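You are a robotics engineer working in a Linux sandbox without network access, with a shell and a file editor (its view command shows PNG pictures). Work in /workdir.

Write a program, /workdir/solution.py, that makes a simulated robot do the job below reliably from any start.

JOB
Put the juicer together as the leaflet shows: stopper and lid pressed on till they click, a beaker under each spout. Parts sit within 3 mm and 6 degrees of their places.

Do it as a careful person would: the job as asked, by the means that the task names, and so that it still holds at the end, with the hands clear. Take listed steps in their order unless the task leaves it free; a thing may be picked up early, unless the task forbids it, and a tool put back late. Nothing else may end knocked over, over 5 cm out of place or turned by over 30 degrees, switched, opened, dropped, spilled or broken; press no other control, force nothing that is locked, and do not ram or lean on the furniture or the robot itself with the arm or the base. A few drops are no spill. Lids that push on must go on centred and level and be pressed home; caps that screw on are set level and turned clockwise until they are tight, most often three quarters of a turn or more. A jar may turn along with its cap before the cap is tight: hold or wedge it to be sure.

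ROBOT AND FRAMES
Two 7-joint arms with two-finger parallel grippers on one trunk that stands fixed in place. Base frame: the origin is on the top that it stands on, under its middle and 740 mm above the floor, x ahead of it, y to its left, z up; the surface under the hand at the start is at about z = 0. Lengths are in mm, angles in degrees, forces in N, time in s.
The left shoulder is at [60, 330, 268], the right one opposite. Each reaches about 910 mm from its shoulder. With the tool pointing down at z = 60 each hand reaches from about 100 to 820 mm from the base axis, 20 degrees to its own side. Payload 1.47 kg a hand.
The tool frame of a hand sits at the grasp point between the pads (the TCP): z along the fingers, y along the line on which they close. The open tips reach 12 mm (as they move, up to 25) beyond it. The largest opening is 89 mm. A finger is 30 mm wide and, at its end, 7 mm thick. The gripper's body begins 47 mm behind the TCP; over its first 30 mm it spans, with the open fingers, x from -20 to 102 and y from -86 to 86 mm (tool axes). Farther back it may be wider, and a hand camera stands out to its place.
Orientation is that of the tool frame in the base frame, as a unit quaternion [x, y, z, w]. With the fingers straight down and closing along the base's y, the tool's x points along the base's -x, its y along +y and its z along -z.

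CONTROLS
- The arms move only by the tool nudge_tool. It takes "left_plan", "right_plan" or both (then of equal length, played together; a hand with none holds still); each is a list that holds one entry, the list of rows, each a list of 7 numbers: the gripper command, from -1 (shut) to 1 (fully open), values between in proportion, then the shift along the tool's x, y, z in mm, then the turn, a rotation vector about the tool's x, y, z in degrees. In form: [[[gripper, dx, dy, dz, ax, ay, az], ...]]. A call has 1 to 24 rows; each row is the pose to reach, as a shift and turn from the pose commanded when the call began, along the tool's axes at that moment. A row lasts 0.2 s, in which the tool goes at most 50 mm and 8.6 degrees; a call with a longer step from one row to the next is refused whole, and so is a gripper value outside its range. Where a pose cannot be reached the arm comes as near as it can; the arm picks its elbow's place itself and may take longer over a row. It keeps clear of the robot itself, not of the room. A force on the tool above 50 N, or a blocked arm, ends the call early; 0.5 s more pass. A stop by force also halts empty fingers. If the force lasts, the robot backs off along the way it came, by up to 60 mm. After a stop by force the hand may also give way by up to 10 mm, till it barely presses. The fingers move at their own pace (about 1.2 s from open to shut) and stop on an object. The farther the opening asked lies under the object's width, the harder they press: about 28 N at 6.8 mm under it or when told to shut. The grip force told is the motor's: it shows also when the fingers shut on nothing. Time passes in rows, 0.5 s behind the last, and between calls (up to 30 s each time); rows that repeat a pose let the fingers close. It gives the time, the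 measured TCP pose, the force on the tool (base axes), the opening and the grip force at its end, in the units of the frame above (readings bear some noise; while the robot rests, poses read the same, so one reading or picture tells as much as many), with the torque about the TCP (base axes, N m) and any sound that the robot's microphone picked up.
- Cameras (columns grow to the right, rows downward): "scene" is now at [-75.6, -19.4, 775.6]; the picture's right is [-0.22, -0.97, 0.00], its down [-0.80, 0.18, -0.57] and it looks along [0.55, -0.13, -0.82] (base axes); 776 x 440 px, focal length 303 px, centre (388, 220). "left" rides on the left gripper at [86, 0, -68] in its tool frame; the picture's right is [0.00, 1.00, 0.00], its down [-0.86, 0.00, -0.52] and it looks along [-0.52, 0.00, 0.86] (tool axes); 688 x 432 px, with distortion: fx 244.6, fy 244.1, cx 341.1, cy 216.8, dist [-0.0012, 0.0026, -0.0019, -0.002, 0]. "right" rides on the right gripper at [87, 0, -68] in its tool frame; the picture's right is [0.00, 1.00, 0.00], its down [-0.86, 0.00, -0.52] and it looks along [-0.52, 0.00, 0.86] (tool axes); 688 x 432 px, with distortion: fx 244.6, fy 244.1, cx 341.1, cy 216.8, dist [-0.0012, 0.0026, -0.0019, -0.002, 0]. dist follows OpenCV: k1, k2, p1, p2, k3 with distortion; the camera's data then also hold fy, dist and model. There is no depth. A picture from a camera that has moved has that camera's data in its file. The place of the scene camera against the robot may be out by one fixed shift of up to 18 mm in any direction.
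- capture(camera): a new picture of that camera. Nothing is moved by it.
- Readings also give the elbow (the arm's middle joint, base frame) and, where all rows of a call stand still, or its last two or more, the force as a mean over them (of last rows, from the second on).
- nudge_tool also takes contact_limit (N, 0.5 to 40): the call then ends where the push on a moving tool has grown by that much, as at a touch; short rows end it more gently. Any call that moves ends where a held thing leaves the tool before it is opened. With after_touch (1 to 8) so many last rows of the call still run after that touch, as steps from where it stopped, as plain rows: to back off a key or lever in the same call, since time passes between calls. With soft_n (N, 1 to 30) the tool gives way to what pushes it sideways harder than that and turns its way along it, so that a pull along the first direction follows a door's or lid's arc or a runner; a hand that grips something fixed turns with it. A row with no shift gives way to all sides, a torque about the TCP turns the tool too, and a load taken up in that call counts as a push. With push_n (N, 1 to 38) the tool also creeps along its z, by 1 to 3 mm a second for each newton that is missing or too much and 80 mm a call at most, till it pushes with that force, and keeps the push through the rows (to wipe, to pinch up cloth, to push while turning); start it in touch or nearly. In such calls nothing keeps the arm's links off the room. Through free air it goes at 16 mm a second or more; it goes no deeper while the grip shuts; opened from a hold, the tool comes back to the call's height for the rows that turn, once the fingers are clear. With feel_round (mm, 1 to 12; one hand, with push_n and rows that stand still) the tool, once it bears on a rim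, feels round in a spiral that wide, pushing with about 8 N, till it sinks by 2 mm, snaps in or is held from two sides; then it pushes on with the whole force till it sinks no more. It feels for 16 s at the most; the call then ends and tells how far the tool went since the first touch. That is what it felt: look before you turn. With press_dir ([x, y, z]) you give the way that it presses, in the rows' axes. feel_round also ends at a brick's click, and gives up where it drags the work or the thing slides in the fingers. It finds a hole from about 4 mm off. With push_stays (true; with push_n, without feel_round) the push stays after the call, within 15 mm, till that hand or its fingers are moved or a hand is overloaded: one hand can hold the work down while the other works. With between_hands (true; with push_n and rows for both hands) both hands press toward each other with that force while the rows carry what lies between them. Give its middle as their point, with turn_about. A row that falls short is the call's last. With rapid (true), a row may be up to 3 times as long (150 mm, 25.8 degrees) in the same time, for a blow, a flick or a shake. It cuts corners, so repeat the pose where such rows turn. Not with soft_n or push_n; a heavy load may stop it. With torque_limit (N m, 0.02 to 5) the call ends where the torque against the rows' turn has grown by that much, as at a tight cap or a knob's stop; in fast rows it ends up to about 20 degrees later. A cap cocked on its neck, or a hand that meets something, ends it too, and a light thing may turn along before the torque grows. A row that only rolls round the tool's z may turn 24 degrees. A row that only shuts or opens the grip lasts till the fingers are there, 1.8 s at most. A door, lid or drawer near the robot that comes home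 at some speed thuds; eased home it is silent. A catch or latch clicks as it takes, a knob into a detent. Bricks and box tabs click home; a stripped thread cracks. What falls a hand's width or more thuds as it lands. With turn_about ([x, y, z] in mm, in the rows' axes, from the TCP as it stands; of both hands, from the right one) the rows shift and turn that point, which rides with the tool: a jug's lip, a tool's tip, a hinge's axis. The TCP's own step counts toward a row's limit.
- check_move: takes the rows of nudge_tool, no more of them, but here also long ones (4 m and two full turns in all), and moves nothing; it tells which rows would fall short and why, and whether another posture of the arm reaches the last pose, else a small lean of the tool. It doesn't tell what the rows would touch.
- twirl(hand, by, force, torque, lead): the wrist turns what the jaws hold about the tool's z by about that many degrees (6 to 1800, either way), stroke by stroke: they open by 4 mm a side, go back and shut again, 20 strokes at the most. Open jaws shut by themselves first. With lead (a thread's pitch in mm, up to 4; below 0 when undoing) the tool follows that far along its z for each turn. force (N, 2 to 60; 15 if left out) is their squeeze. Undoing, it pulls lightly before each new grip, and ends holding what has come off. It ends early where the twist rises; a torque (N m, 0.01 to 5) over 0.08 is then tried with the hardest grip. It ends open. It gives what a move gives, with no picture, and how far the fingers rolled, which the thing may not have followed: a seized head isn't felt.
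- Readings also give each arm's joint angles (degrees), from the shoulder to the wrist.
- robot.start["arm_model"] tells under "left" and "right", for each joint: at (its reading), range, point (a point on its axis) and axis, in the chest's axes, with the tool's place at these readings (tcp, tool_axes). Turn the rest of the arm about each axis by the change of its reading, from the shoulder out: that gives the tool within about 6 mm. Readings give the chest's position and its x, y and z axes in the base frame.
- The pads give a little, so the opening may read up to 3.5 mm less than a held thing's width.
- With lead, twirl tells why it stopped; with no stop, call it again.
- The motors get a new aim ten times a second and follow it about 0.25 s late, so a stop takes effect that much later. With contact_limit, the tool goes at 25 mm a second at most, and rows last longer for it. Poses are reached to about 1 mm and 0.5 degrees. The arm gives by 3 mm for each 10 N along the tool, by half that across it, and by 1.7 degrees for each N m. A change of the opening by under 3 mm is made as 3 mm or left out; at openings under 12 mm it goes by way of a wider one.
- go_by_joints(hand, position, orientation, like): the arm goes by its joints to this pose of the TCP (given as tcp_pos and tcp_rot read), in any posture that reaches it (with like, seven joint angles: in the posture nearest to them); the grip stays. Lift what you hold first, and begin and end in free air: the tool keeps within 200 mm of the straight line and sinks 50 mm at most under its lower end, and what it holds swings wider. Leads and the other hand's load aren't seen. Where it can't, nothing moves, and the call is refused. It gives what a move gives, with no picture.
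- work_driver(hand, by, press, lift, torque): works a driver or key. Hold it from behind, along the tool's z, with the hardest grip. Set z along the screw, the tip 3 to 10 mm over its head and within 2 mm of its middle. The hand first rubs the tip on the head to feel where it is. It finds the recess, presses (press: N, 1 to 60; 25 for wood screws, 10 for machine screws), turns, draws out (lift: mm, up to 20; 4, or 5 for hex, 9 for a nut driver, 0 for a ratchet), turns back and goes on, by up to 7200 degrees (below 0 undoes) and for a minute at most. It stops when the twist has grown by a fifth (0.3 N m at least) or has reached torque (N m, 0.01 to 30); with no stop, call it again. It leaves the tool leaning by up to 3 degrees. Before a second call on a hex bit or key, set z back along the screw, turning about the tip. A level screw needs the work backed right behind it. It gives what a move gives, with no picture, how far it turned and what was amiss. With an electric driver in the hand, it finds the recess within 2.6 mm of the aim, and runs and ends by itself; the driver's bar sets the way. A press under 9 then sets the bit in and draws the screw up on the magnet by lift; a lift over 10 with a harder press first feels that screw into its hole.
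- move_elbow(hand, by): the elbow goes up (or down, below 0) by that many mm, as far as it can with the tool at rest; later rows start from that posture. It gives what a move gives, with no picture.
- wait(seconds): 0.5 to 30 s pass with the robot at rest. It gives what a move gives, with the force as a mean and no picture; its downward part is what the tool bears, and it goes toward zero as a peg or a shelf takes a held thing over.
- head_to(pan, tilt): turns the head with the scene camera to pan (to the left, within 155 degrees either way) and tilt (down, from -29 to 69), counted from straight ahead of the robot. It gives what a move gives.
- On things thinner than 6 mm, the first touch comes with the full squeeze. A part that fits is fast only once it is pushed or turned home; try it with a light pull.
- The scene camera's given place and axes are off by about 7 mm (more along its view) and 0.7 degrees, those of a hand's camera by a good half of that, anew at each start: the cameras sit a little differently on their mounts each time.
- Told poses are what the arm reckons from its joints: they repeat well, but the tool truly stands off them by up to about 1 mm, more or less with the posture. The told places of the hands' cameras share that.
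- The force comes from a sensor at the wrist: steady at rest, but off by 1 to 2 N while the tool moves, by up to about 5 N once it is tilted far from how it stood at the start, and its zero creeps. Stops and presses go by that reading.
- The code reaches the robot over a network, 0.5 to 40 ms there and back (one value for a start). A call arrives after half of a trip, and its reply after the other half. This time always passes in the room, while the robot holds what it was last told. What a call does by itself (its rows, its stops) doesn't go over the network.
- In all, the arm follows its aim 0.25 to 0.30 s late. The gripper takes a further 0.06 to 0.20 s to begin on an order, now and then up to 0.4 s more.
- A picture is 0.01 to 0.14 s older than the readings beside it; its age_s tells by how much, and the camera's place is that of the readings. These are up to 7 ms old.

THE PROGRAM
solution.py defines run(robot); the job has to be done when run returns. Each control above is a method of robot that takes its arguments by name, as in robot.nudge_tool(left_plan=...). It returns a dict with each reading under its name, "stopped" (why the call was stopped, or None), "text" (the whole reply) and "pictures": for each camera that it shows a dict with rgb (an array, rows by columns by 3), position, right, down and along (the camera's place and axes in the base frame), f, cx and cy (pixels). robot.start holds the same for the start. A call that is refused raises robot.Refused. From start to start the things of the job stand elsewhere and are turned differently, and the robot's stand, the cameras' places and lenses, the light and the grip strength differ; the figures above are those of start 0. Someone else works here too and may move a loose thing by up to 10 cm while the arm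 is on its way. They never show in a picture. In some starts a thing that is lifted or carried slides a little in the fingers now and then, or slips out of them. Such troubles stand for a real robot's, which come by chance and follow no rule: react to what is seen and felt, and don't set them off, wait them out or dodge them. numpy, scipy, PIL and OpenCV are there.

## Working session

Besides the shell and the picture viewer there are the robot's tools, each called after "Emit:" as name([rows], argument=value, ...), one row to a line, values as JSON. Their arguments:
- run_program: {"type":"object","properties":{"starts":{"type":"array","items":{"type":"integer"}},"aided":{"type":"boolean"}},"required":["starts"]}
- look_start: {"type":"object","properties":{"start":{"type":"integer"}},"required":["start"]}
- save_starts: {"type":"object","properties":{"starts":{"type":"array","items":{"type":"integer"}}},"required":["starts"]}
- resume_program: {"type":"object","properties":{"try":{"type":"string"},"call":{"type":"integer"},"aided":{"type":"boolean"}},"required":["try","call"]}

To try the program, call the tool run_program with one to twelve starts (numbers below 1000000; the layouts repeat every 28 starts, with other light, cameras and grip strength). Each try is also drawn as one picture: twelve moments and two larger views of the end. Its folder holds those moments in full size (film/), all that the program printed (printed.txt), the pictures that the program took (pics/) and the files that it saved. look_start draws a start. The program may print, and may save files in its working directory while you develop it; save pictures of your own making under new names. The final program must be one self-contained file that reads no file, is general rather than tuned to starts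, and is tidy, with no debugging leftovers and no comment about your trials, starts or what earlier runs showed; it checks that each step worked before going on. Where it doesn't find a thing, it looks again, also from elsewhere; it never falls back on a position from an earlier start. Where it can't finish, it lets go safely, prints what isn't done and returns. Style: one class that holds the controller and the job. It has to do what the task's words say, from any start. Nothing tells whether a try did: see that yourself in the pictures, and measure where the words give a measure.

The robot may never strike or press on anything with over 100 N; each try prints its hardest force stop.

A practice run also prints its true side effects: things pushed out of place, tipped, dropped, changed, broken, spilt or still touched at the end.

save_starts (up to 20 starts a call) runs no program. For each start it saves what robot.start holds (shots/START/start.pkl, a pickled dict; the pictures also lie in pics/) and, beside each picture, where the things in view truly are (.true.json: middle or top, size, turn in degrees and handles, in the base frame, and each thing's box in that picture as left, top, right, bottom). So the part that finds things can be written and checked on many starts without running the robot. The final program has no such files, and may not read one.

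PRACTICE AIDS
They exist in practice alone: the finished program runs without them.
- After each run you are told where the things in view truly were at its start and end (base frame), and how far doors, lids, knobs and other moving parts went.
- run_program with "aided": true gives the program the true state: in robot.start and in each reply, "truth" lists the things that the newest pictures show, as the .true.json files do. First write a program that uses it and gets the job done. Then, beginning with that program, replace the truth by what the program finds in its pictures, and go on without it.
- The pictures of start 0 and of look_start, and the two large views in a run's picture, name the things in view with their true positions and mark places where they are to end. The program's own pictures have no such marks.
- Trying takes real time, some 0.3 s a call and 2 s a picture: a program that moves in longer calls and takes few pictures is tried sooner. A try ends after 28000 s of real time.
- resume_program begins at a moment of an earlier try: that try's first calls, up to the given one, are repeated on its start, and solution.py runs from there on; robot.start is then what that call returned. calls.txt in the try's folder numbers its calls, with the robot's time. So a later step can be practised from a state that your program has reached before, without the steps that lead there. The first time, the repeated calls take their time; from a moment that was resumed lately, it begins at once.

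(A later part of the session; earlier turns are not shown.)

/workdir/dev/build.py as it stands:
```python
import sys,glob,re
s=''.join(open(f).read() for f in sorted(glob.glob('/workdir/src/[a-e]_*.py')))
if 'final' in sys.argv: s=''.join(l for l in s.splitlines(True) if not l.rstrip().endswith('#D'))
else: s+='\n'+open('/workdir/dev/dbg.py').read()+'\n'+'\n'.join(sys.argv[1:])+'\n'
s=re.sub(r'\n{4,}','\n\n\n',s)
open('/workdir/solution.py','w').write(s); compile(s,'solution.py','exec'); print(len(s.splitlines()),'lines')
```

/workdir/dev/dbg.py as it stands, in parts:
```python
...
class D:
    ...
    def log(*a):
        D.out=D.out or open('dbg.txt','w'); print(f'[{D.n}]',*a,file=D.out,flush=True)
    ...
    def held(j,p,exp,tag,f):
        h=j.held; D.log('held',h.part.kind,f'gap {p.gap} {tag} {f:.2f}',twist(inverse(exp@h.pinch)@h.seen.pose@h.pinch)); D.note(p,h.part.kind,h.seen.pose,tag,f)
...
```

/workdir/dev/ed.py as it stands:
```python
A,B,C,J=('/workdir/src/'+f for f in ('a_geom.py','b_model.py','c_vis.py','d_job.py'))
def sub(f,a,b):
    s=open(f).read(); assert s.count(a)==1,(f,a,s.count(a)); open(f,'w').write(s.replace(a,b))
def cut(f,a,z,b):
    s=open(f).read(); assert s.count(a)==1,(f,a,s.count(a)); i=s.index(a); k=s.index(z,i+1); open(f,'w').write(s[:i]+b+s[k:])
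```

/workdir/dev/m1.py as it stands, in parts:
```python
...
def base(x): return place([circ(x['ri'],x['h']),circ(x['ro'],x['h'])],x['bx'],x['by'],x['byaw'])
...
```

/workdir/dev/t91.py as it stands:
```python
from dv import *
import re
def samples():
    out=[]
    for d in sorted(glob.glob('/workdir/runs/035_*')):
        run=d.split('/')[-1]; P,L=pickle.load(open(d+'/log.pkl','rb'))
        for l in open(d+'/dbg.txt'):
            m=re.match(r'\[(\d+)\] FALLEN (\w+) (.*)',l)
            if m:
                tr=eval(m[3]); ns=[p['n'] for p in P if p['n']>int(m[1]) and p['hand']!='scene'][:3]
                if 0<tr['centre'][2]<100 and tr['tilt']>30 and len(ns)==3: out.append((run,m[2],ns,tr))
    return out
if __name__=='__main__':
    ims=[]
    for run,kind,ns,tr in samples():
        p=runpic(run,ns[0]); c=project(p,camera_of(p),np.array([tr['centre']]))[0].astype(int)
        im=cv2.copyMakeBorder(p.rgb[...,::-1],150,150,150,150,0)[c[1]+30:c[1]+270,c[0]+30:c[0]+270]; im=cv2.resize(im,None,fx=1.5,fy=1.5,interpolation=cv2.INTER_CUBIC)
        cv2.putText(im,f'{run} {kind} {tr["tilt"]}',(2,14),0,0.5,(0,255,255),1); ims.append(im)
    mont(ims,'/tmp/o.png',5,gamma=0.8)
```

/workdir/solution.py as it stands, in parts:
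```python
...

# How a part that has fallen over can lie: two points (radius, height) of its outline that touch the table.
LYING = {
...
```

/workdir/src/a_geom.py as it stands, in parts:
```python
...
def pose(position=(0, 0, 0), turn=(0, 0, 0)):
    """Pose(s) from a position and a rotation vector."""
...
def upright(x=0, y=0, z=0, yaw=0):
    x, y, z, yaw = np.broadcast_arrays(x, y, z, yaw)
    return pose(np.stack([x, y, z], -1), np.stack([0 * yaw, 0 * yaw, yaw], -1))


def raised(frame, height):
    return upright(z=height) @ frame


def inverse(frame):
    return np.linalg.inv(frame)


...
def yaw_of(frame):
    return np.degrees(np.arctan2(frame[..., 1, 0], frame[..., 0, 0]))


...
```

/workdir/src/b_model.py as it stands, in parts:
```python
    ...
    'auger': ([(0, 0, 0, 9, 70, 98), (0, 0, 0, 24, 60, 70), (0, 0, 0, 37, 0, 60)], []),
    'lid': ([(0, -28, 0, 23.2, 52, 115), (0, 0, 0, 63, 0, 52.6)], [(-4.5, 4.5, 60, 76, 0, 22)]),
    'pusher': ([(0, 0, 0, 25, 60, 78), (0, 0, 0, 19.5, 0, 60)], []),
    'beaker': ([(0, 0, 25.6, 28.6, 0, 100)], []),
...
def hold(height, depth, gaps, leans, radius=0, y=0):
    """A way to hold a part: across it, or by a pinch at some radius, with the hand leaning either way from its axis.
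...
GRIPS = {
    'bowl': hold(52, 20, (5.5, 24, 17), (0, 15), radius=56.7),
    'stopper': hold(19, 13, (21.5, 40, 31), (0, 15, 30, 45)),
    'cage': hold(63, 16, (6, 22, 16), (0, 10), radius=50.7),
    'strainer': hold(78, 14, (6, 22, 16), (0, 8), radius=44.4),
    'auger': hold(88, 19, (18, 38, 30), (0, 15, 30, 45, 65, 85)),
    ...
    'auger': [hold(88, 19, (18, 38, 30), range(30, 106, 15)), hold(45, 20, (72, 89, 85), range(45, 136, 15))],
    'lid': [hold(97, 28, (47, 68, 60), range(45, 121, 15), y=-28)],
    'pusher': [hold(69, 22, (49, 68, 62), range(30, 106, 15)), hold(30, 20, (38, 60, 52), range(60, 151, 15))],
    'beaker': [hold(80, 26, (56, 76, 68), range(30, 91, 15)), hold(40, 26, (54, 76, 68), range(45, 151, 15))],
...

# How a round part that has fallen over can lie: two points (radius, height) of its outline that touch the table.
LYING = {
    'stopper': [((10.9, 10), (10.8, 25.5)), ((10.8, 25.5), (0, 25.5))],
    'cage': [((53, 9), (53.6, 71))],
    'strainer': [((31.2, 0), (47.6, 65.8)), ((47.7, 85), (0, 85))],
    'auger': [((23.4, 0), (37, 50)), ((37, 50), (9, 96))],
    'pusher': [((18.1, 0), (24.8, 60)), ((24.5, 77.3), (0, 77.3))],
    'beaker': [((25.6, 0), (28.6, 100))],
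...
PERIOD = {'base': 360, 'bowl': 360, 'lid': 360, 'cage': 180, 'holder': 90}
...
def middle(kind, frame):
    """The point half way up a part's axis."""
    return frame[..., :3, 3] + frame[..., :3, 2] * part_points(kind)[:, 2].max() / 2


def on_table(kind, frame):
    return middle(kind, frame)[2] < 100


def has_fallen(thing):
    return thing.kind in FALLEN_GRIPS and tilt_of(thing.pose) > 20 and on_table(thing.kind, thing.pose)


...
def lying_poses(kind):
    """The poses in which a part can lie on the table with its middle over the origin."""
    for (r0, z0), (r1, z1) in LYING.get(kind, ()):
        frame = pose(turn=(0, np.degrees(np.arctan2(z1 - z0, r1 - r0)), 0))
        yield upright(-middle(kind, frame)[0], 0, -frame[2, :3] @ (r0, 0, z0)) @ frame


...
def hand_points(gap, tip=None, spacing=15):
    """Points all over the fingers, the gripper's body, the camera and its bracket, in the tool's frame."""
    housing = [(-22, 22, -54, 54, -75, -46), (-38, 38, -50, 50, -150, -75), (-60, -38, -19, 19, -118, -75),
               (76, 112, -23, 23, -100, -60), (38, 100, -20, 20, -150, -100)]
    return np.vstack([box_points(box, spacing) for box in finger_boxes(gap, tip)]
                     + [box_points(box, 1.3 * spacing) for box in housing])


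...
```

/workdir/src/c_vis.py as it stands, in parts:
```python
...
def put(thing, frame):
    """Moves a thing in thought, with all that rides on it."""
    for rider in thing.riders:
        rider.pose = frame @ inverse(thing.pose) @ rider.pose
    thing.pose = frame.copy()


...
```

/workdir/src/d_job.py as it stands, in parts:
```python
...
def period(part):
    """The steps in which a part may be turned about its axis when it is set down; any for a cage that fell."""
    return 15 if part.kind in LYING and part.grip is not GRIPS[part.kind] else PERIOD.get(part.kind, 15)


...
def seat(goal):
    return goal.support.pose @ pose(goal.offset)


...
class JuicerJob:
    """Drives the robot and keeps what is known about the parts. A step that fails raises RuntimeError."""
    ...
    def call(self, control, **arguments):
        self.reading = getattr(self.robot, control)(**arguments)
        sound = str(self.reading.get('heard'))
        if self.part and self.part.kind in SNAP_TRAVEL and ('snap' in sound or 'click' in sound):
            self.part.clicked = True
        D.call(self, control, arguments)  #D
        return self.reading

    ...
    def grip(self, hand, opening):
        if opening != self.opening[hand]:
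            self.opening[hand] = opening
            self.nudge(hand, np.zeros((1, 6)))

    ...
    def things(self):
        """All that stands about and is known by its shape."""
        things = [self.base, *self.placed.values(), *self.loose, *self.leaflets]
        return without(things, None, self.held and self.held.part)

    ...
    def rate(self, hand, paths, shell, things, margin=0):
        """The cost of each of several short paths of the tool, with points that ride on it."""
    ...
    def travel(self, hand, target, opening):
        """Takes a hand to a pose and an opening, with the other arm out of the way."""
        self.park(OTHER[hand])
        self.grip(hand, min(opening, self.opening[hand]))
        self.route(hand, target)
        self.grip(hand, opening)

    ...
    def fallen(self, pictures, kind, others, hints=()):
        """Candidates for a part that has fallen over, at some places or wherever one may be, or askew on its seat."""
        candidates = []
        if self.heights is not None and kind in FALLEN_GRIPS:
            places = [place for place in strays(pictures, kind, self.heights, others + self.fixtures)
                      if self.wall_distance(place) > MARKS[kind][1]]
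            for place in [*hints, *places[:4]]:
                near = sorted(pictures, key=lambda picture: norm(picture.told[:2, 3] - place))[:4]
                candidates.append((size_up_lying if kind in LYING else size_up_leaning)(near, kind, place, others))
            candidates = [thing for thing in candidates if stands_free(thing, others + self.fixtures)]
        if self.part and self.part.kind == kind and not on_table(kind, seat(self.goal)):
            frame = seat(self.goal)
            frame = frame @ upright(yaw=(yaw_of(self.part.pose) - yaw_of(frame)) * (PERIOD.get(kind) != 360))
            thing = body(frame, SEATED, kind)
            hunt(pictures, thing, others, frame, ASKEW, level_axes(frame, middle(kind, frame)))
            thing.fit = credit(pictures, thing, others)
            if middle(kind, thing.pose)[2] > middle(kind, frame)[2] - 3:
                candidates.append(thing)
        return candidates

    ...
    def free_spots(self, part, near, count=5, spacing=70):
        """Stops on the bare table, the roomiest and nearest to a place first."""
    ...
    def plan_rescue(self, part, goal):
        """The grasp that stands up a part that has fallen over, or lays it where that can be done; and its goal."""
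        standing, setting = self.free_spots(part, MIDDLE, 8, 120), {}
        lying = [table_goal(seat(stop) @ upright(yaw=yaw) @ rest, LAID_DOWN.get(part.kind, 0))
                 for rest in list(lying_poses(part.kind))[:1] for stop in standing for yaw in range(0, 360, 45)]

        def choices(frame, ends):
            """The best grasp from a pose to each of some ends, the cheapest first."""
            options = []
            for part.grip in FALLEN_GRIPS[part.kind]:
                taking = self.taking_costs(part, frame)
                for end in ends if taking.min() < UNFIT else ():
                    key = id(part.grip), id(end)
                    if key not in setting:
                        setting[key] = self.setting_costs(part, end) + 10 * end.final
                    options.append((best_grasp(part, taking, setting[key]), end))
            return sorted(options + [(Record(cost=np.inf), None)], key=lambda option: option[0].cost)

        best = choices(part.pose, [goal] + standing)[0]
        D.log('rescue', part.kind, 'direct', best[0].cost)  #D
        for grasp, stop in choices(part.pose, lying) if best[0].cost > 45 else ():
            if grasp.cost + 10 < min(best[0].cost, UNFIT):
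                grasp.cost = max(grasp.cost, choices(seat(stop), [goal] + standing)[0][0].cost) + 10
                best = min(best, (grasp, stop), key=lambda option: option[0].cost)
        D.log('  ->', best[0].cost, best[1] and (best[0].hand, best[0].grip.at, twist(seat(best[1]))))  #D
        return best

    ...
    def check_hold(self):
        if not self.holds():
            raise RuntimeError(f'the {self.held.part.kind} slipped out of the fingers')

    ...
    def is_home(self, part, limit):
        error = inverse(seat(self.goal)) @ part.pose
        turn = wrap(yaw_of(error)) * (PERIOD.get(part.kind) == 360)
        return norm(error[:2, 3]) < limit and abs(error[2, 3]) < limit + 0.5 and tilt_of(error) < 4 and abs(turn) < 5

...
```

View /tmp/o.png

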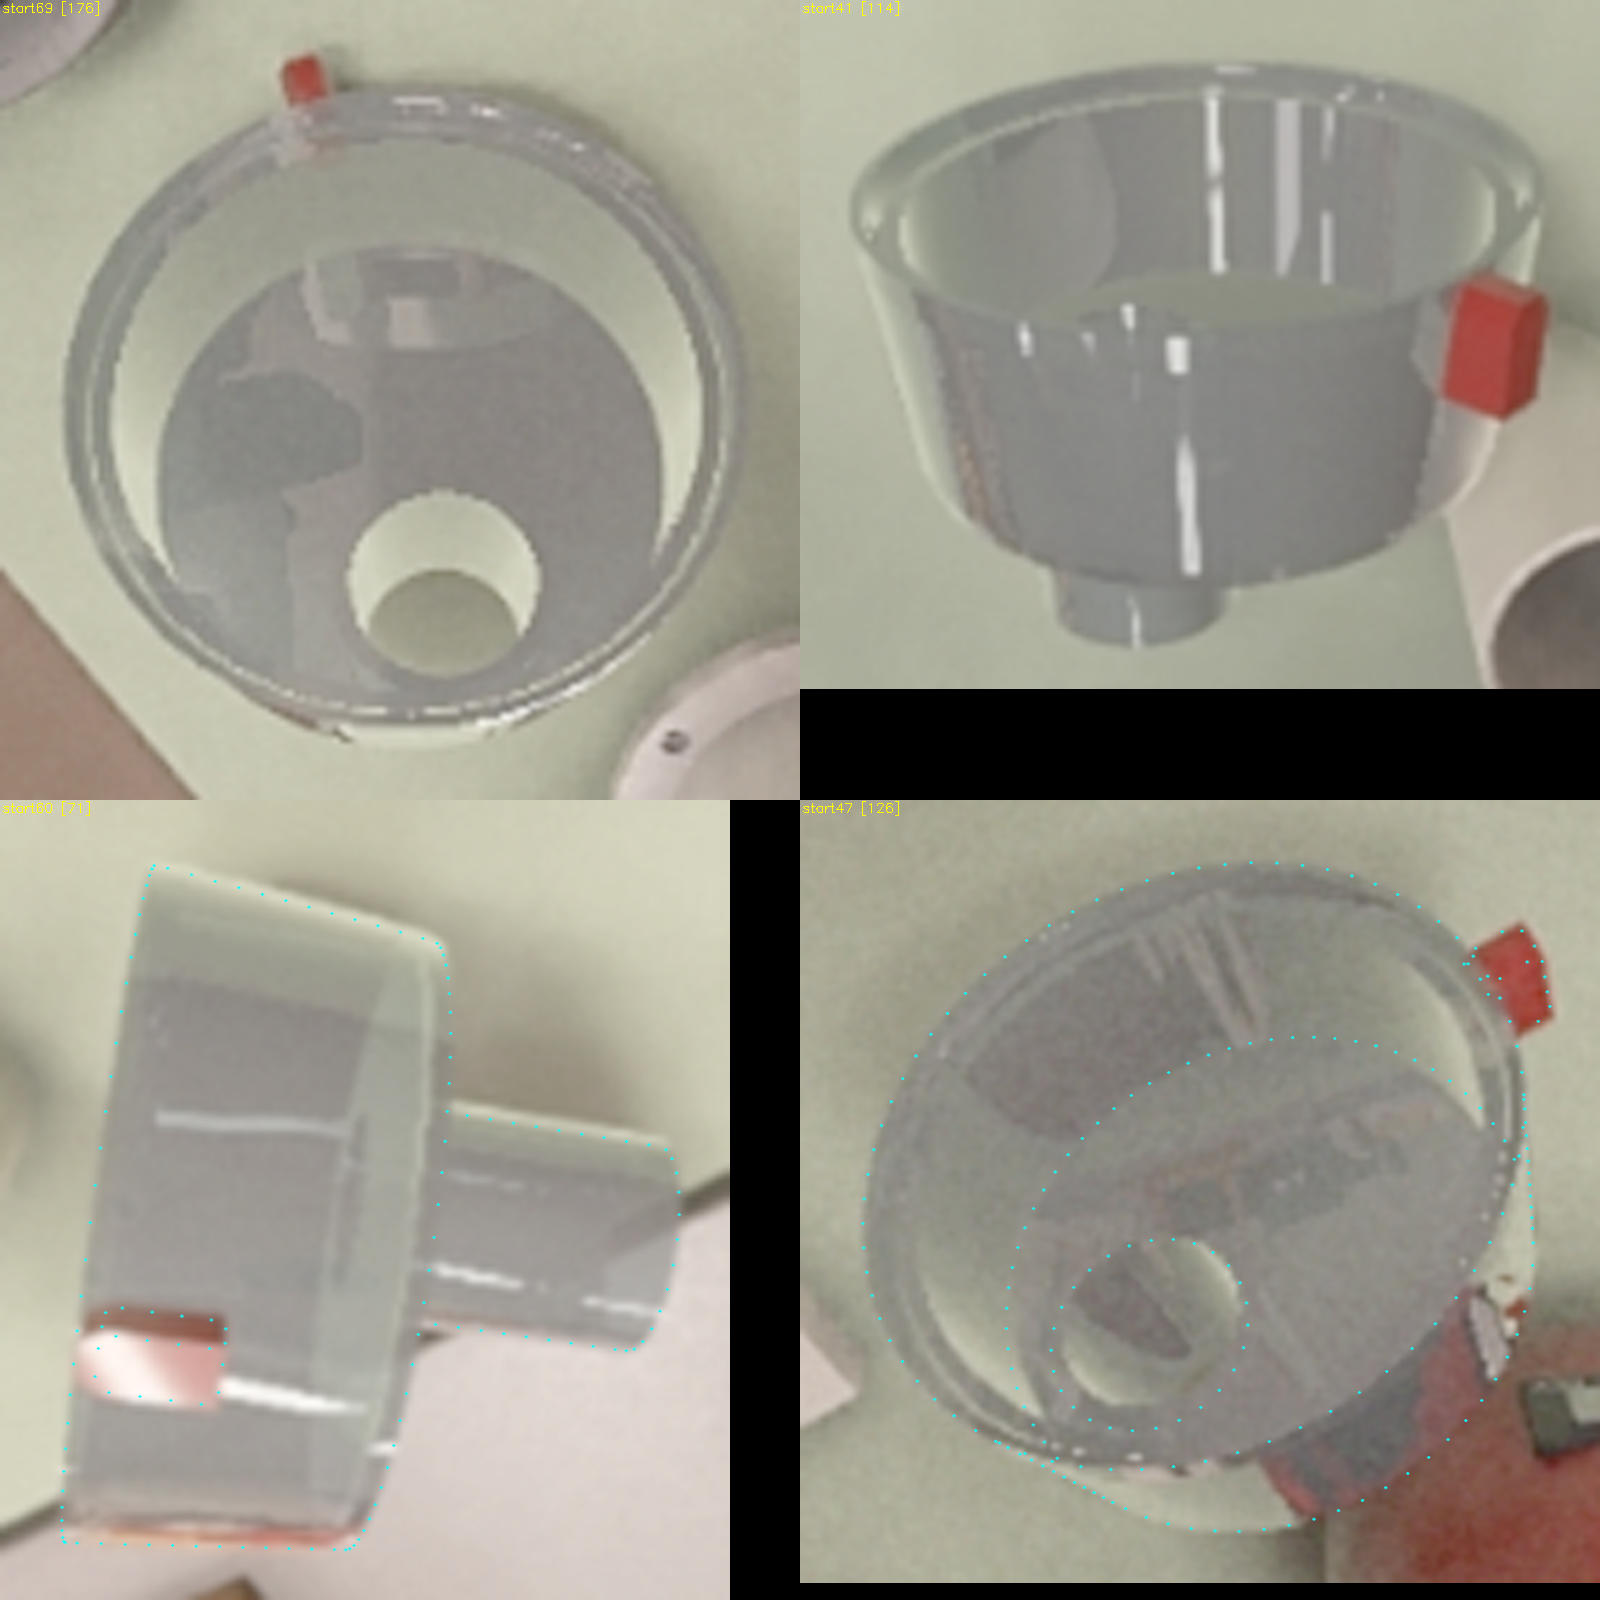

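```bash
cd /workdir; PYTHONPATH=dev python3 - <<'E'
from ed import *
sub(B,"""    'lid': [hold(97, 28, (47, 68, 60), range(45, 121, 15), y=-28)],
""","""    'lid': [hold(101, 26, (47, 68, 60), range(45, 106, 15), y=-28),
            hold(10, 20, (8.5, 28, 22), range(135, 181, 15), radius=60)],
""")
sub(B,"""    'lid': ([(0, -28, 0, 23.2, 52, 115), (0, 0, 0, 63, 0, 52.6)], [(-4.5, 4.5, 60, 76, 0, 22)]),
""","""    'lid': ([(0, -28, 0, 23.2, 52, 115), (0, 0, 56.5, 63, 0, 49), (0, 0, 0, 60.5, 49, 52.6)],
            [(-4.5, 4.5, 60, 76, 0, 22)]),
""")
sub(B,"""    'pusher': [((18.1, 0), (24.8, 60))""","""    'lid': [((64.5, 0), (60.1, 52.6))],
    'pusher': [((18.1, 0), (24.8, 60))""")
sub(B,"# How a round part that has fallen over can lie: two points","# How a part that has fallen over can lie: two points")
sub(B,'''    """The poses in which a part can lie on the table with its middle over the origin."""
    for (r0, z0), (r1, z1) in LYING.get(kind, ()):
        frame = pose(turn=(0, np.degrees(np.arctan2(z1 - z0, r1 - r0)), 0))
        yield upright(-middle(kind, frame)[0], 0, -frame[2, :3] @ (r0, 0, z0)) @ frame
''','''    """The poses in which a part can lie on the table with its middle over the origin and its +y side up."""
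    for (r0, z0), (r1, z1) in LYING.get(kind, ()):
        frame = pose(turn=(np.degrees(np.arctan2(z1 - z0, r1 - r0)), 0, 0))
        yield upright(0, -middle(kind, frame)[1], -frame[2, :3] @ (0, -r0, z0)) @ frame
''')
sub(J,'''                candidates.append((size_up_lying if kind in LYING else size_up_leaning)(near, kind, place, others))
''','''                candidates.append((size_up_leaning if is_keyed(kind) else size_up_lying)(near, kind, place, others))
''')
sub(J,"return 15 if part.kind in LYING and part.grip is not GRIPS[part.kind] else PERIOD.get(part.kind, 15)","return PERIOD.get(part.kind, 15) if is_keyed(part.kind) or part.grip is GRIPS[part.kind] else 15")
sub(J,"(PERIOD.get(kind) != 360))","(not is_keyed(kind)))")
sub(J,"(PERIOD.get(part.kind) == 360)","is_keyed(part.kind)")
sub(B,'''def on_table(kind, frame):''','''def is_keyed(kind):
    """Whether a part fits only one way round."""
    return PERIOD.get(kind) == 360


def on_table(kind, frame):''')
E
cd dev; export OMP_NUM_THREADS=1; (python3 t93.py 1 3 4 5 6 > /tmp/a.txt 2>&1 &  python3 t93.py 7 9 10 11 13 > /tmp/b.txt 2>&1; wait); cat /tmp/a.txt /tmp/b.txt
```

```text
Still running in the background as job /tmp/bash_jobs.1000/558503881c7c (pid 29665).
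```

```bash
cat /tmp/a.txt /tmp/b.txt
```

```text
1 035_start0 lid [ 190. -423.   47.] 124 free True cost 27.0 right lean 165 head 75 final False 135 s
3 035_start24 lid [ -30. -671.   54.] 110 free True cost 88.0 right lean -150 head 300 final False 219 s
4 035_start35 lid [ 194. -635.   60.] 102 free True cost 36.5 right lean 150 head 60 final False 130 s
7 035_start47 lid [ 343. -258.   47.] 124 free True cost 31.1 right lean -180 head 75 final False 95 s
9 035_start55 lid [ 201. -273.   62.] 94 free True cost 37.2 right lean 150 head 75 final False 143 s
10 035_start60 lid [ 502. -751.   60.] 94 free True cost 91.9 right lean -135 head 255 final False 158 s
11 035_start64 lid [ 435. -610.   60.] 94 free True cost inf access 217 rake None 9 s
13 035_start69 lid [  17. -162.   39.] 133 free True cost 30.6 right lean 180 head 75 final False 102 s
```

```bash
cd /workdir; kill -- -$(cat /tmp/bash_jobs.1000/558503881c7c/pid); PYTHONPATH=dev python3 - <<'E'
from ed import *
sub(J,'''                 for rest in list(lying_poses(part.kind))[:1] for stop in standing for yaw in range(0, 360, 45)]
''','''                 for rest in list(lying_poses(part.kind))[:1] for stop in standing for yaw in range(0, 360, 45)
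                 if yaw_of(seat(stop)) == 0]
''')
E
cat /tmp/a.txt | tail -2; sed -n 1,200p runs/035_start41/calls.txt | tail -16; grep FALLEN runs/035_*/dbg.txt | cut -c1-60
```

```text
3 035_start24 lid [ -30. -671.   54.] 110 free True cost 88.0 right lean -150 head 300 final False 219 s
4 035_start35 lid [ 194. -635.   60.] 102 free True cost 36.5 right lean 150 head 60 final False 130 s
104 188.9 s nudge_tool
105 189.8 s nudge_tool
106 191.0 s go_by_joints
107 192.3 s go_by_joints
108 194.0 s nudge_tool
109 198.6 s wait
110 201.6 s go_by_joints
111 201.6 s capture
112 203.3 s go_by_joints
113 204.7 s nudge_tool
114 204.7 s capture
115 210.5 s go_by_joints
116 210.5 s capture
117 211.8 s go_by_joints
118 214.7 s go_by_joints
119 214.7 s capture
runs/035_start0/dbg.txt:[54] FALLEN bowl {'name': 'juicer bo
runs/035_start0/dbg.txt:[108] FALLEN lid {'name': 'juicer li
runs/035_start24/dbg.txt:[116] FALLEN bowl {'name': 'juicer 
runs/035_start24/dbg.txt:[151] FALLEN lid {'name': 'juicer l
runs/035_start31/dbg.txt:[160] FALLEN lid {'name': 'juicer l
runs/035_start35/dbg.txt:[93] FALLEN bowl {'name': 'juicer b
runs/035_start35/dbg.txt:[147] FALLEN lid {'name': 'juicer l
runs/035_start36/dbg.txt:[214] FALLEN lid {'name': 'juicer l
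runs/035_start41/dbg.txt:[80] FALLEN bowl {'name': 'juicer b
runs/035_start41/dbg.txt:[111] FALLEN lid {'name': 'juicer l
runs/035_start47/dbg.txt:[95] FALLEN bowl {'name': 'juicer b
runs/035_start47/dbg.txt:[123] FALLEN lid {'name': 'juicer l
runs/035_start55/dbg.txt:[52] FALLEN bowl {'name': 'juicer b
runs/035_start55/dbg.txt:[103] FALLEN lid {'name': 'juicer l
runs/035_start60/dbg.txt:[67] FALLEN lid {'name': 'juicer li
runs/035_start64/dbg.txt:[111] FALLEN lid {'name': 'juicer l
runs/035_start69/dbg.txt:[120] FALLEN bowl {'name': 'juicer 
runs/035_start69/dbg.txt:[171] FALLEN lid {'name': 'juicer l
```

```bash
cd /workdir; cat > dev/drop2.py <<'E'
_take=JuicerJob.take
def take(self,part,hand,index):
    if not hasattr(self,'todrop'):
        self.rng=np.random.default_rng(int(abs(self.base.pose[0,3])*1000)); self.todrop={k:3 for k in DROPS}
    if has_fallen(part): self.todrop[part.kind]=0
    ok=_take(self,part,hand,index); rng=self.rng
    if ok and self.todrop.get(part.kind):
        self.todrop[part.kind]-=1
        stop=self.free_spots(part,(380,rng.uniform(-400,100)))[0]
        fr=raised(seat(stop),rng.uniform(90,160))@upright(yaw=np.arange(0,360,15))@pose(turn=(rng.uniform(-30,30),rng.choice([-40,40]),0)); t=fr@inverse(self.held.place)
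        c=self.rate(hand,t[:,None],hand_points(20),self.things()); t=t[(c+rng.uniform(0,3,len(c))).argmin()]
        self.travel(hand,t,0); self.grip(hand,part.grip.width+12); self.call('wait',seconds=3); self.grip(hand,0)
        put(part,t@self.held.place); D.log('DROPPED',part.kind,t[:3,3]); self.check_hold()
    return ok
JuicerJob.take=take
E
python3 dev/build.py "MAXFAIL=12; STOPAFTER='lid'; DROPS=['lid']" "$(cat dev/drop2.py)"
```

```text
2305 lines
```

Emit:
run_program(starts=[31,35,41,47,55,62], aided=true)

```text
start 31: the program ran to its end; ended at 744 s after 389 calls; force stops 0; side effects: none; picture: runs/036_start31/film.png
truly, at the start (base frame, mm): juicer base middle [261.0, -169.0, 99.0], turned 34.0 degrees; juicer bowl middle [130.0, -503.0, 31.0], turned 5.0 degrees; wiper cage middle [305.0, 77.0, 36.0], turned 9.0 degrees; strainer middle [460.0, -171.0, 43.0], turned 91.0 degrees; auger middle [8.0, 132.0, 49.0], turned -118.0 degrees; pusher middle [128.0, -4.0, 39.0], turned 6.0 degrees; beaker middle [364.0, 191.0, 50.0], turned -5.0 degrees; beaker middle [411.0, -638.0, 50.0], turned 39.0 degrees; spout stopper middle [369.0, -330.0, 13.0], turned -60.0 degrees; juicer lid middle [568.0, -419.0, 58.0], turned -136.0 degrees; stopper holder middle [433.0, -340.0, 8.0], turned -90.0 degrees; leaflet middle [602.0, 120.0, 133.0], turned -90.0 degrees; empty kale pouch middle [378.0, 320.0, 60.0], turned 0.0 degrees; empty carrot pouch middle [243.0, 320.0, 60.0], turned 0.0 degrees; empty carrot pouch middle [378.0, 405.0, 60.0], turned 0.0 degrees
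truly, at the end (base frame, mm): juicer base middle [261.0, -169.0, 99.0], turned 34.0 degrees; juicer bowl middle [262.0, -166.0, 149.0], turned 34.0 degrees; wiper cage middle [264.0, -173.0, 159.0], turned 32.0 degrees; strainer middle [265.0, -173.0, 166.0], turned -72.0 degrees; auger middle [263.0, -173.0, 172.0], turned -69.0 degrees; pusher middle [128.0, -4.0, 39.0], turned 6.0 degrees; beaker middle [364.0, 191.0, 50.0], turned -5.0 degrees; beaker middle [411.0, -640.0, 50.0], turned 38.0 degrees; spout stopper middle [337.0, -126.0, 161.0], turned -12.0 degrees; juicer lid middle [261.0, -169.0, 232.0], turned 34.0 degrees; stopper holder middle [433.0, -340.0, 8.0], turned -90.0 degrees; filling stand middle [307.0, 645.0, 71.0], turned -90.0 degrees
lid: the lid slipped out of the fingers
lid: the fingers met something on their way to the lid
lid: the fingers met something on their way to the lid
ABORT stop

start 35: the program ran to its end; ended at 928 s after 490 calls; force stops 0; side effects: none; picture: runs/036_start35/film.png
truly, at the start (base frame, mm): juicer base middle [195.0, -492.0, 99.0], turned 126.0 degrees; juicer bowl middle [209.0, -785.0, 31.0], turned 120.0 degrees; wiper cage middle [252.0, -293.0, 36.0], turned 162.0 degrees; strainer middle [417.0, -345.0, 43.0], turned 143.0 degrees; auger middle [187.0, -104.0, 49.0], turned -75.0 degrees; pusher middle [375.0, -106.0, 39.0], turned -13.0 degrees; beaker middle [477.0, -146.0, 50.0], turned -162.0 degrees; beaker middle [301.0, -1025.0, 50.0], turned 89.0 degrees; spout stopper middle [452.0, -518.0, 13.0], turned -142.0 degrees; juicer lid middle [467.0, -835.0, 58.0], turned -112.0 degrees; empty carrot pouch middle [293.0, -30.0, 60.0], turned 0.0 degrees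; empty kale pouch middle [293.0, 55.0, 60.0], turned 0.0 degrees; empty kale pouch middle [428.0, -30.0, 60.0], turned 0.0 degrees; empty carrot pouch middle [428.0, 55.0, 60.0], turned 0.0 degrees
truly, at the end (base frame, mm): juicer base middle [229.0, -468.0, 99.0], turned 126.0 degrees; juicer bowl middle [226.0, -468.0, 149.0], turned 126.0 degrees; wiper cage middle [235.0, -466.0, 159.0], turned 126.0 degrees; strainer middle [235.0, -465.0, 166.0], turned -91.0 degrees; auger middle [234.0, -465.0, 172.0], turned 156.0 degrees; pusher middle [375.0, -106.0, 39.0], turned -13.0 degrees; beaker middle [477.0, -146.0, 50.0], turned -162.0 degrees; beaker middle [301.0, -1025.0, 50.0], turned 89.0 degrees; spout stopper middle [183.0, -395.0, 161.0], turned 150.0 degrees; juicer lid middle [229.0, -468.0, 232.0], turned 126.0 degrees
lid: the lid slipped out of the fingers
lid: the lid slipped out of the fingers
ABORT stop

start 41: the program ran to its end; ended at 639 s after 340 calls; force stops 0; side effects: none; picture: runs/036_start41/film.png
truly, at the start (base frame, mm): juicer base middle [395.0, -135.0, 99.0], turned 89.0 degrees; juicer bowl middle [119.0, -513.0, 31.0], turned -38.0 degrees; wiper cage middle [122.0, 22.0, 36.0], turned 78.0 degrees; strainer middle [321.0, 29.0, 43.0], turned 82.0 degrees; auger middle [295.0, 158.0, 49.0], turned -93.0 degrees; pusher middle [74.0, 218.0, 39.0], turned 81.0 degrees; beaker middle [391.0, 176.0, 50.0], turned -170.0 degrees; beaker middle [495.0, -614.0, 50.0], turned -7.0 degrees; spout stopper middle [291.0, -257.0, 13.0], turned 137.0 degrees; juicer lid middle [459.0, -481.0, 58.0], turned -77.0 degrees; leaflet middle [560.0, 203.0, 133.0], turned -89.0 degrees; stopper holder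 middle [433.0, -340.0, 8.0], turned -90.0 degrees; empty kale pouch middle [378.0, 320.0, 60.0], turned 0.0 degrees; empty carrot pouch middle [243.0, 320.0, 60.0], turned 0.0 degrees; empty carrot pouch middle [378.0, 405.0, 60.0], turned 0.0 degrees
truly, at the end (base frame, mm): juicer base middle [395.0, -135.0, 99.0], turned 89.0 degrees; juicer bowl middle [392.0, -133.0, 149.0], turned 89.0 degrees; wiper cage middle [398.0, -136.0, 159.0], turned 88.0 degrees; strainer middle [397.0, -136.0, 166.0], turned -161.0 degrees; auger middle [399.0, -136.0, 172.0], turned 25.0 degrees; pusher middle [74.0, 218.0, 39.0], turned 81.0 degrees; beaker middle [391.0, 176.0, 50.0], turned -170.0 degrees; beaker middle [495.0, -614.0, 50.0], turned -7.0 degrees; spout stopper middle [402.0, -49.0, 161.0], turned -89.0 degrees; juicer lid middle [394.0, -136.0, 233.0], turned 88.0 degrees; stopper holder middle [433.0, -340.0, 8.0], turned -90.0 degrees; filling stand middle [307.0, 645.0, 71.0], turned -90.0 degrees; leaflet middle [560.0, 203.0, 133.0], turned -89.0 degrees
lid: the lid slipped out of the fingers
lid: the lid slipped out of the fingers
lid: the lid slipped out of the fingers
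ABORT stop

start 47: the program ran to its end; ended at 1777 s after 705 calls; force stops 0; side effects: none; picture: runs/036_start47/film.png
truly, at the start (base frame, mm): juicer base middle [321.0, -116.0, 99.0], turned -24.0 degrees; juicer bowl middle [236.0, -414.0, 31.0], turned 84.0 degrees; wiper cage middle [248.0, 83.0, 36.0], turned -173.0 degrees; strainer middle [480.0, 87.0, 43.0], turned 170.0 degrees; auger middle [186.0, 216.0, 49.0], turned 172.0 degrees; pusher middle [282.0, 284.0, 39.0], turned 90.0 degrees; beaker middle [375.0, 136.0, 50.0], turned -77.0 degrees; beaker middle [485.0, -633.0, 50.0], turned -82.0 degrees; spout stopper middle [532.0, -200.0, 13.0], turned 130.0 degrees; juicer lid middle [455.0, -453.0, 58.0], turned -58.0 degrees; stopper holder middle [483.0, -290.0, 8.0], turned -90.0 degrees; leaflet middle [649.0, 177.0, 133.0], turned -90.0 degrees; empty kale pouch middle [428.0, 370.0, 60.0], turned 0.0 degrees; empty carrot pouch middle [293.0, 370.0, 60.0], turned 0.0 degrees; empty carrot pouch middle [428.0, 455.0, 60.0], turned 0.0 degrees
truly, at the end (base frame, mm): juicer base middle [321.0, -116.0, 99.0], turned -24.0 degrees; juicer bowl middle [324.0, -114.0, 149.0], turned -24.0 degrees; wiper cage middle [320.0, -121.0, 159.0], turned -23.0 degrees; strainer middle [321.0, -121.0, 166.0], turned -49.0 degrees; auger middle [319.0, -121.0, 172.0], turned -152.0 degrees; pusher middle [282.0, 284.0, 39.0], turned 90.0 degrees; beaker middle [375.0, 136.0, 50.0], turned -77.0 degrees; beaker middle [485.0, -633.0, 50.0], turned -82.0 degrees; spout stopper middle [399.0, -156.0, 161.0], turned 122.0 degrees; juicer lid middle [173.0, -179.0, 53.0], turned 24.0 degrees; small croquette middle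 [223.0, -792.0, 17.0], turned -90.0 degrees; short divider middle [329.0, -860.0, 27.0], turned -90.0 degrees; chicken bite middle [223.0, -861.0, 20.0], turned -90.0 degrees; small croquette middle [143.0, -792.0, 17.0], turned -90.0 degrees; filling stand middle [357.0, 695.0, 71.0], turned -90.0 degrees; long divider middle [377.0, -860.0, 27.0], turned -90.0 degrees
lid: the lid slipped out of the fingers
lid: the lid slipped out of the fingers
Not done: lid, pusher, beaker, beaker

start 55: the program ran to its end; ended at 1008 s after 526 calls; force stops 0; side effects: none; picture: runs/036_start55/film.png
truly, at the start (base frame, mm): juicer base middle [562.0, -255.0, 99.0], turned -179.0 degrees; juicer bowl middle [259.0, -455.0, 31.0], turned 93.0 degrees; wiper cage middle [211.0, -80.0, 36.0], turned -98.0 degrees; strainer middle [413.0, -63.0, 43.0], turned -12.0 degrees; auger middle [299.0, 163.0, 49.0], turned -56.0 degrees; pusher middle [402.0, 143.0, 39.0], turned -133.0 degrees; beaker middle [492.0, 166.0, 50.0], turned -161.0 degrees; beaker middle [285.0, -636.0, 50.0], turned 155.0 degrees; spout stopper middle [240.0, -244.0, 13.0], turned -11.0 degrees; juicer lid middle [470.0, -534.0, 58.0], turned -16.0 degrees; empty kale pouch middle [428.0, 270.0, 60.0], turned 0.0 degrees; empty carrot pouch middle [293.0, 270.0, 60.0], turned 0.0 degrees; stopper holder middle [483.0, -390.0, 8.0], turned -90.0 degrees; leaflet middle [642.0, 100.0, 133.0], turned -90.0 degrees; empty carrot pouch middle [428.0, 355.0, 60.0], turned 0.0 degrees; empty kale pouch middle [293.0, 355.0, 60.0], turned 0.0 degrees
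truly, at the end (base frame, mm): juicer base middle [534.0, -224.0, 99.0], turned 179.0 degrees; juicer bowl middle [532.0, -227.0, 149.0], turned 178.0 degrees; pusher middle [402.0, 143.0, 39.0], turned -133.0 degrees; beaker middle [492.0, 166.0, 50.0], turned -161.0 degrees; beaker middle [285.0, -636.0, 50.0], turned 155.0 degrees; spout stopper middle [448.0, -216.0, 161.0], turned -29.0 degrees; juicer lid middle [535.0, -225.0, 233.0], turned 177.0 degrees; stopper holder middle [483.0, -390.0, 8.0], turned -90.0 degrees; leaflet middle [651.0, 102.0, 133.0], turned -89.0 degrees; blue bridge middle [240.0, 595.0, 5.0], turned -90.0 degrees; filling stand middle [357.0, 595.0, 71.0], turned -90.0 degrees
lid: the lid slipped out of the fingers
lid: the lid slipped out of the fingers
lid: the lid did not come away
ABORT stop

start 62: the program ran to its end; ended at 866 s after 331 calls; force stops 0; side effects: none; picture: runs/036_start62/film.png
truly, at the start (base frame, mm): juicer base middle [220.0, 137.0, 99.0], turned 42.0 degrees; juicer bowl middle [208.0, -94.0, 31.0], turned -2.0 degrees; wiper cage middle [272.0, 320.0, 36.0], turned -90.0 degrees; strainer middle [460.0, 154.0, 43.0], turned -78.0 degrees; auger middle [233.0, 435.0, 49.0], turned 89.0 degrees; pusher middle [406.0, 336.0, 39.0], turned 51.0 degrees; beaker middle [478.0, 456.0, 50.0], turned -77.0 degrees; beaker middle [172.0, -245.0, 50.0], turned 129.0 degrees; spout stopper middle [411.0, -108.0, 13.0], turned -168.0 degrees; juicer lid middle [455.0, -219.0, 58.0], turned 88.0 degrees; empty kale pouch middle [428.0, 570.0, 60.0], turned 0.0 degrees; leaflet middle [638.0, 411.0, 133.0], turned -89.0 degrees; empty carrot pouch middle [293.0, 570.0, 60.0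], turned 0.0 degrees; empty carrot pouch middle [428.0, 655.0, 60.0], turned 0.0 degrees; empty kale pouch middle [293.0, 655.0, 60.0], turned 0.0 degrees; stopper holder middle [483.0, -90.0, 8.0], turned -90.0 degrees
truly, at the end (base frame, mm): juicer base middle [220.0, 137.0, 99.0], turned 42.0 degrees; juicer bowl middle [220.0, 140.0, 149.0], turned 42.0 degrees; wiper cage middle [223.0, 133.0, 159.0], turned -137.0 degrees; strainer middle [224.0, 132.0, 166.0], turned 68.0 degrees; auger middle [223.0, 133.0, 172.0], turned 132.0 degrees; pusher middle [406.0, 336.0, 39.0], turned 51.0 degrees; beaker middle [478.0, 456.0, 50.0], turned -77.0 degrees; beaker middle [172.0, -245.0, 50.0], turned 129.0 degrees; spout stopper middle [288.0, 190.0, 161.0], turned -112.0 degrees; juicer lid middle [98.0, -478.0, 36.0], turned -4.0 degrees; small croquette middle [143.0, -592.0, 17.0], turned -90.0 degrees; small croquette middle [223.0, -592.0, 17.0], turned -90.0 degrees; empty kale pouch middle [293.0, 655.0, 60.0], turned 0.0 degrees; chicken bite middle [143.0, -661.0, 20.0], turned -90.0 degrees; chicken bite middle [223.0, -661.0, 20.0], turned -90.0 degrees; steel food tray middle [183.0, -660.0, 6.0], turned -90.0 degrees
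lid: the lid slipped out of the fingers
lid: no hand can bring the lid to its place
lid: no hand can bring the lid to its place
lid: no hand can bring the lid to its place
lid: no hand can bring the lid to its place
lid: no hand can bring the lid to its place
lid: no hand can bring the lid to its place
lid: no hand can bring the lid to its place
lid: no hand can bring the lid to its place
lid: no hand can bring the lid to its place
lid: no hand can bring the lid to its place
lid: no hand can bring the lid to its place
lid: no hand can bring the lid to its place
ABORT too many troubles
```

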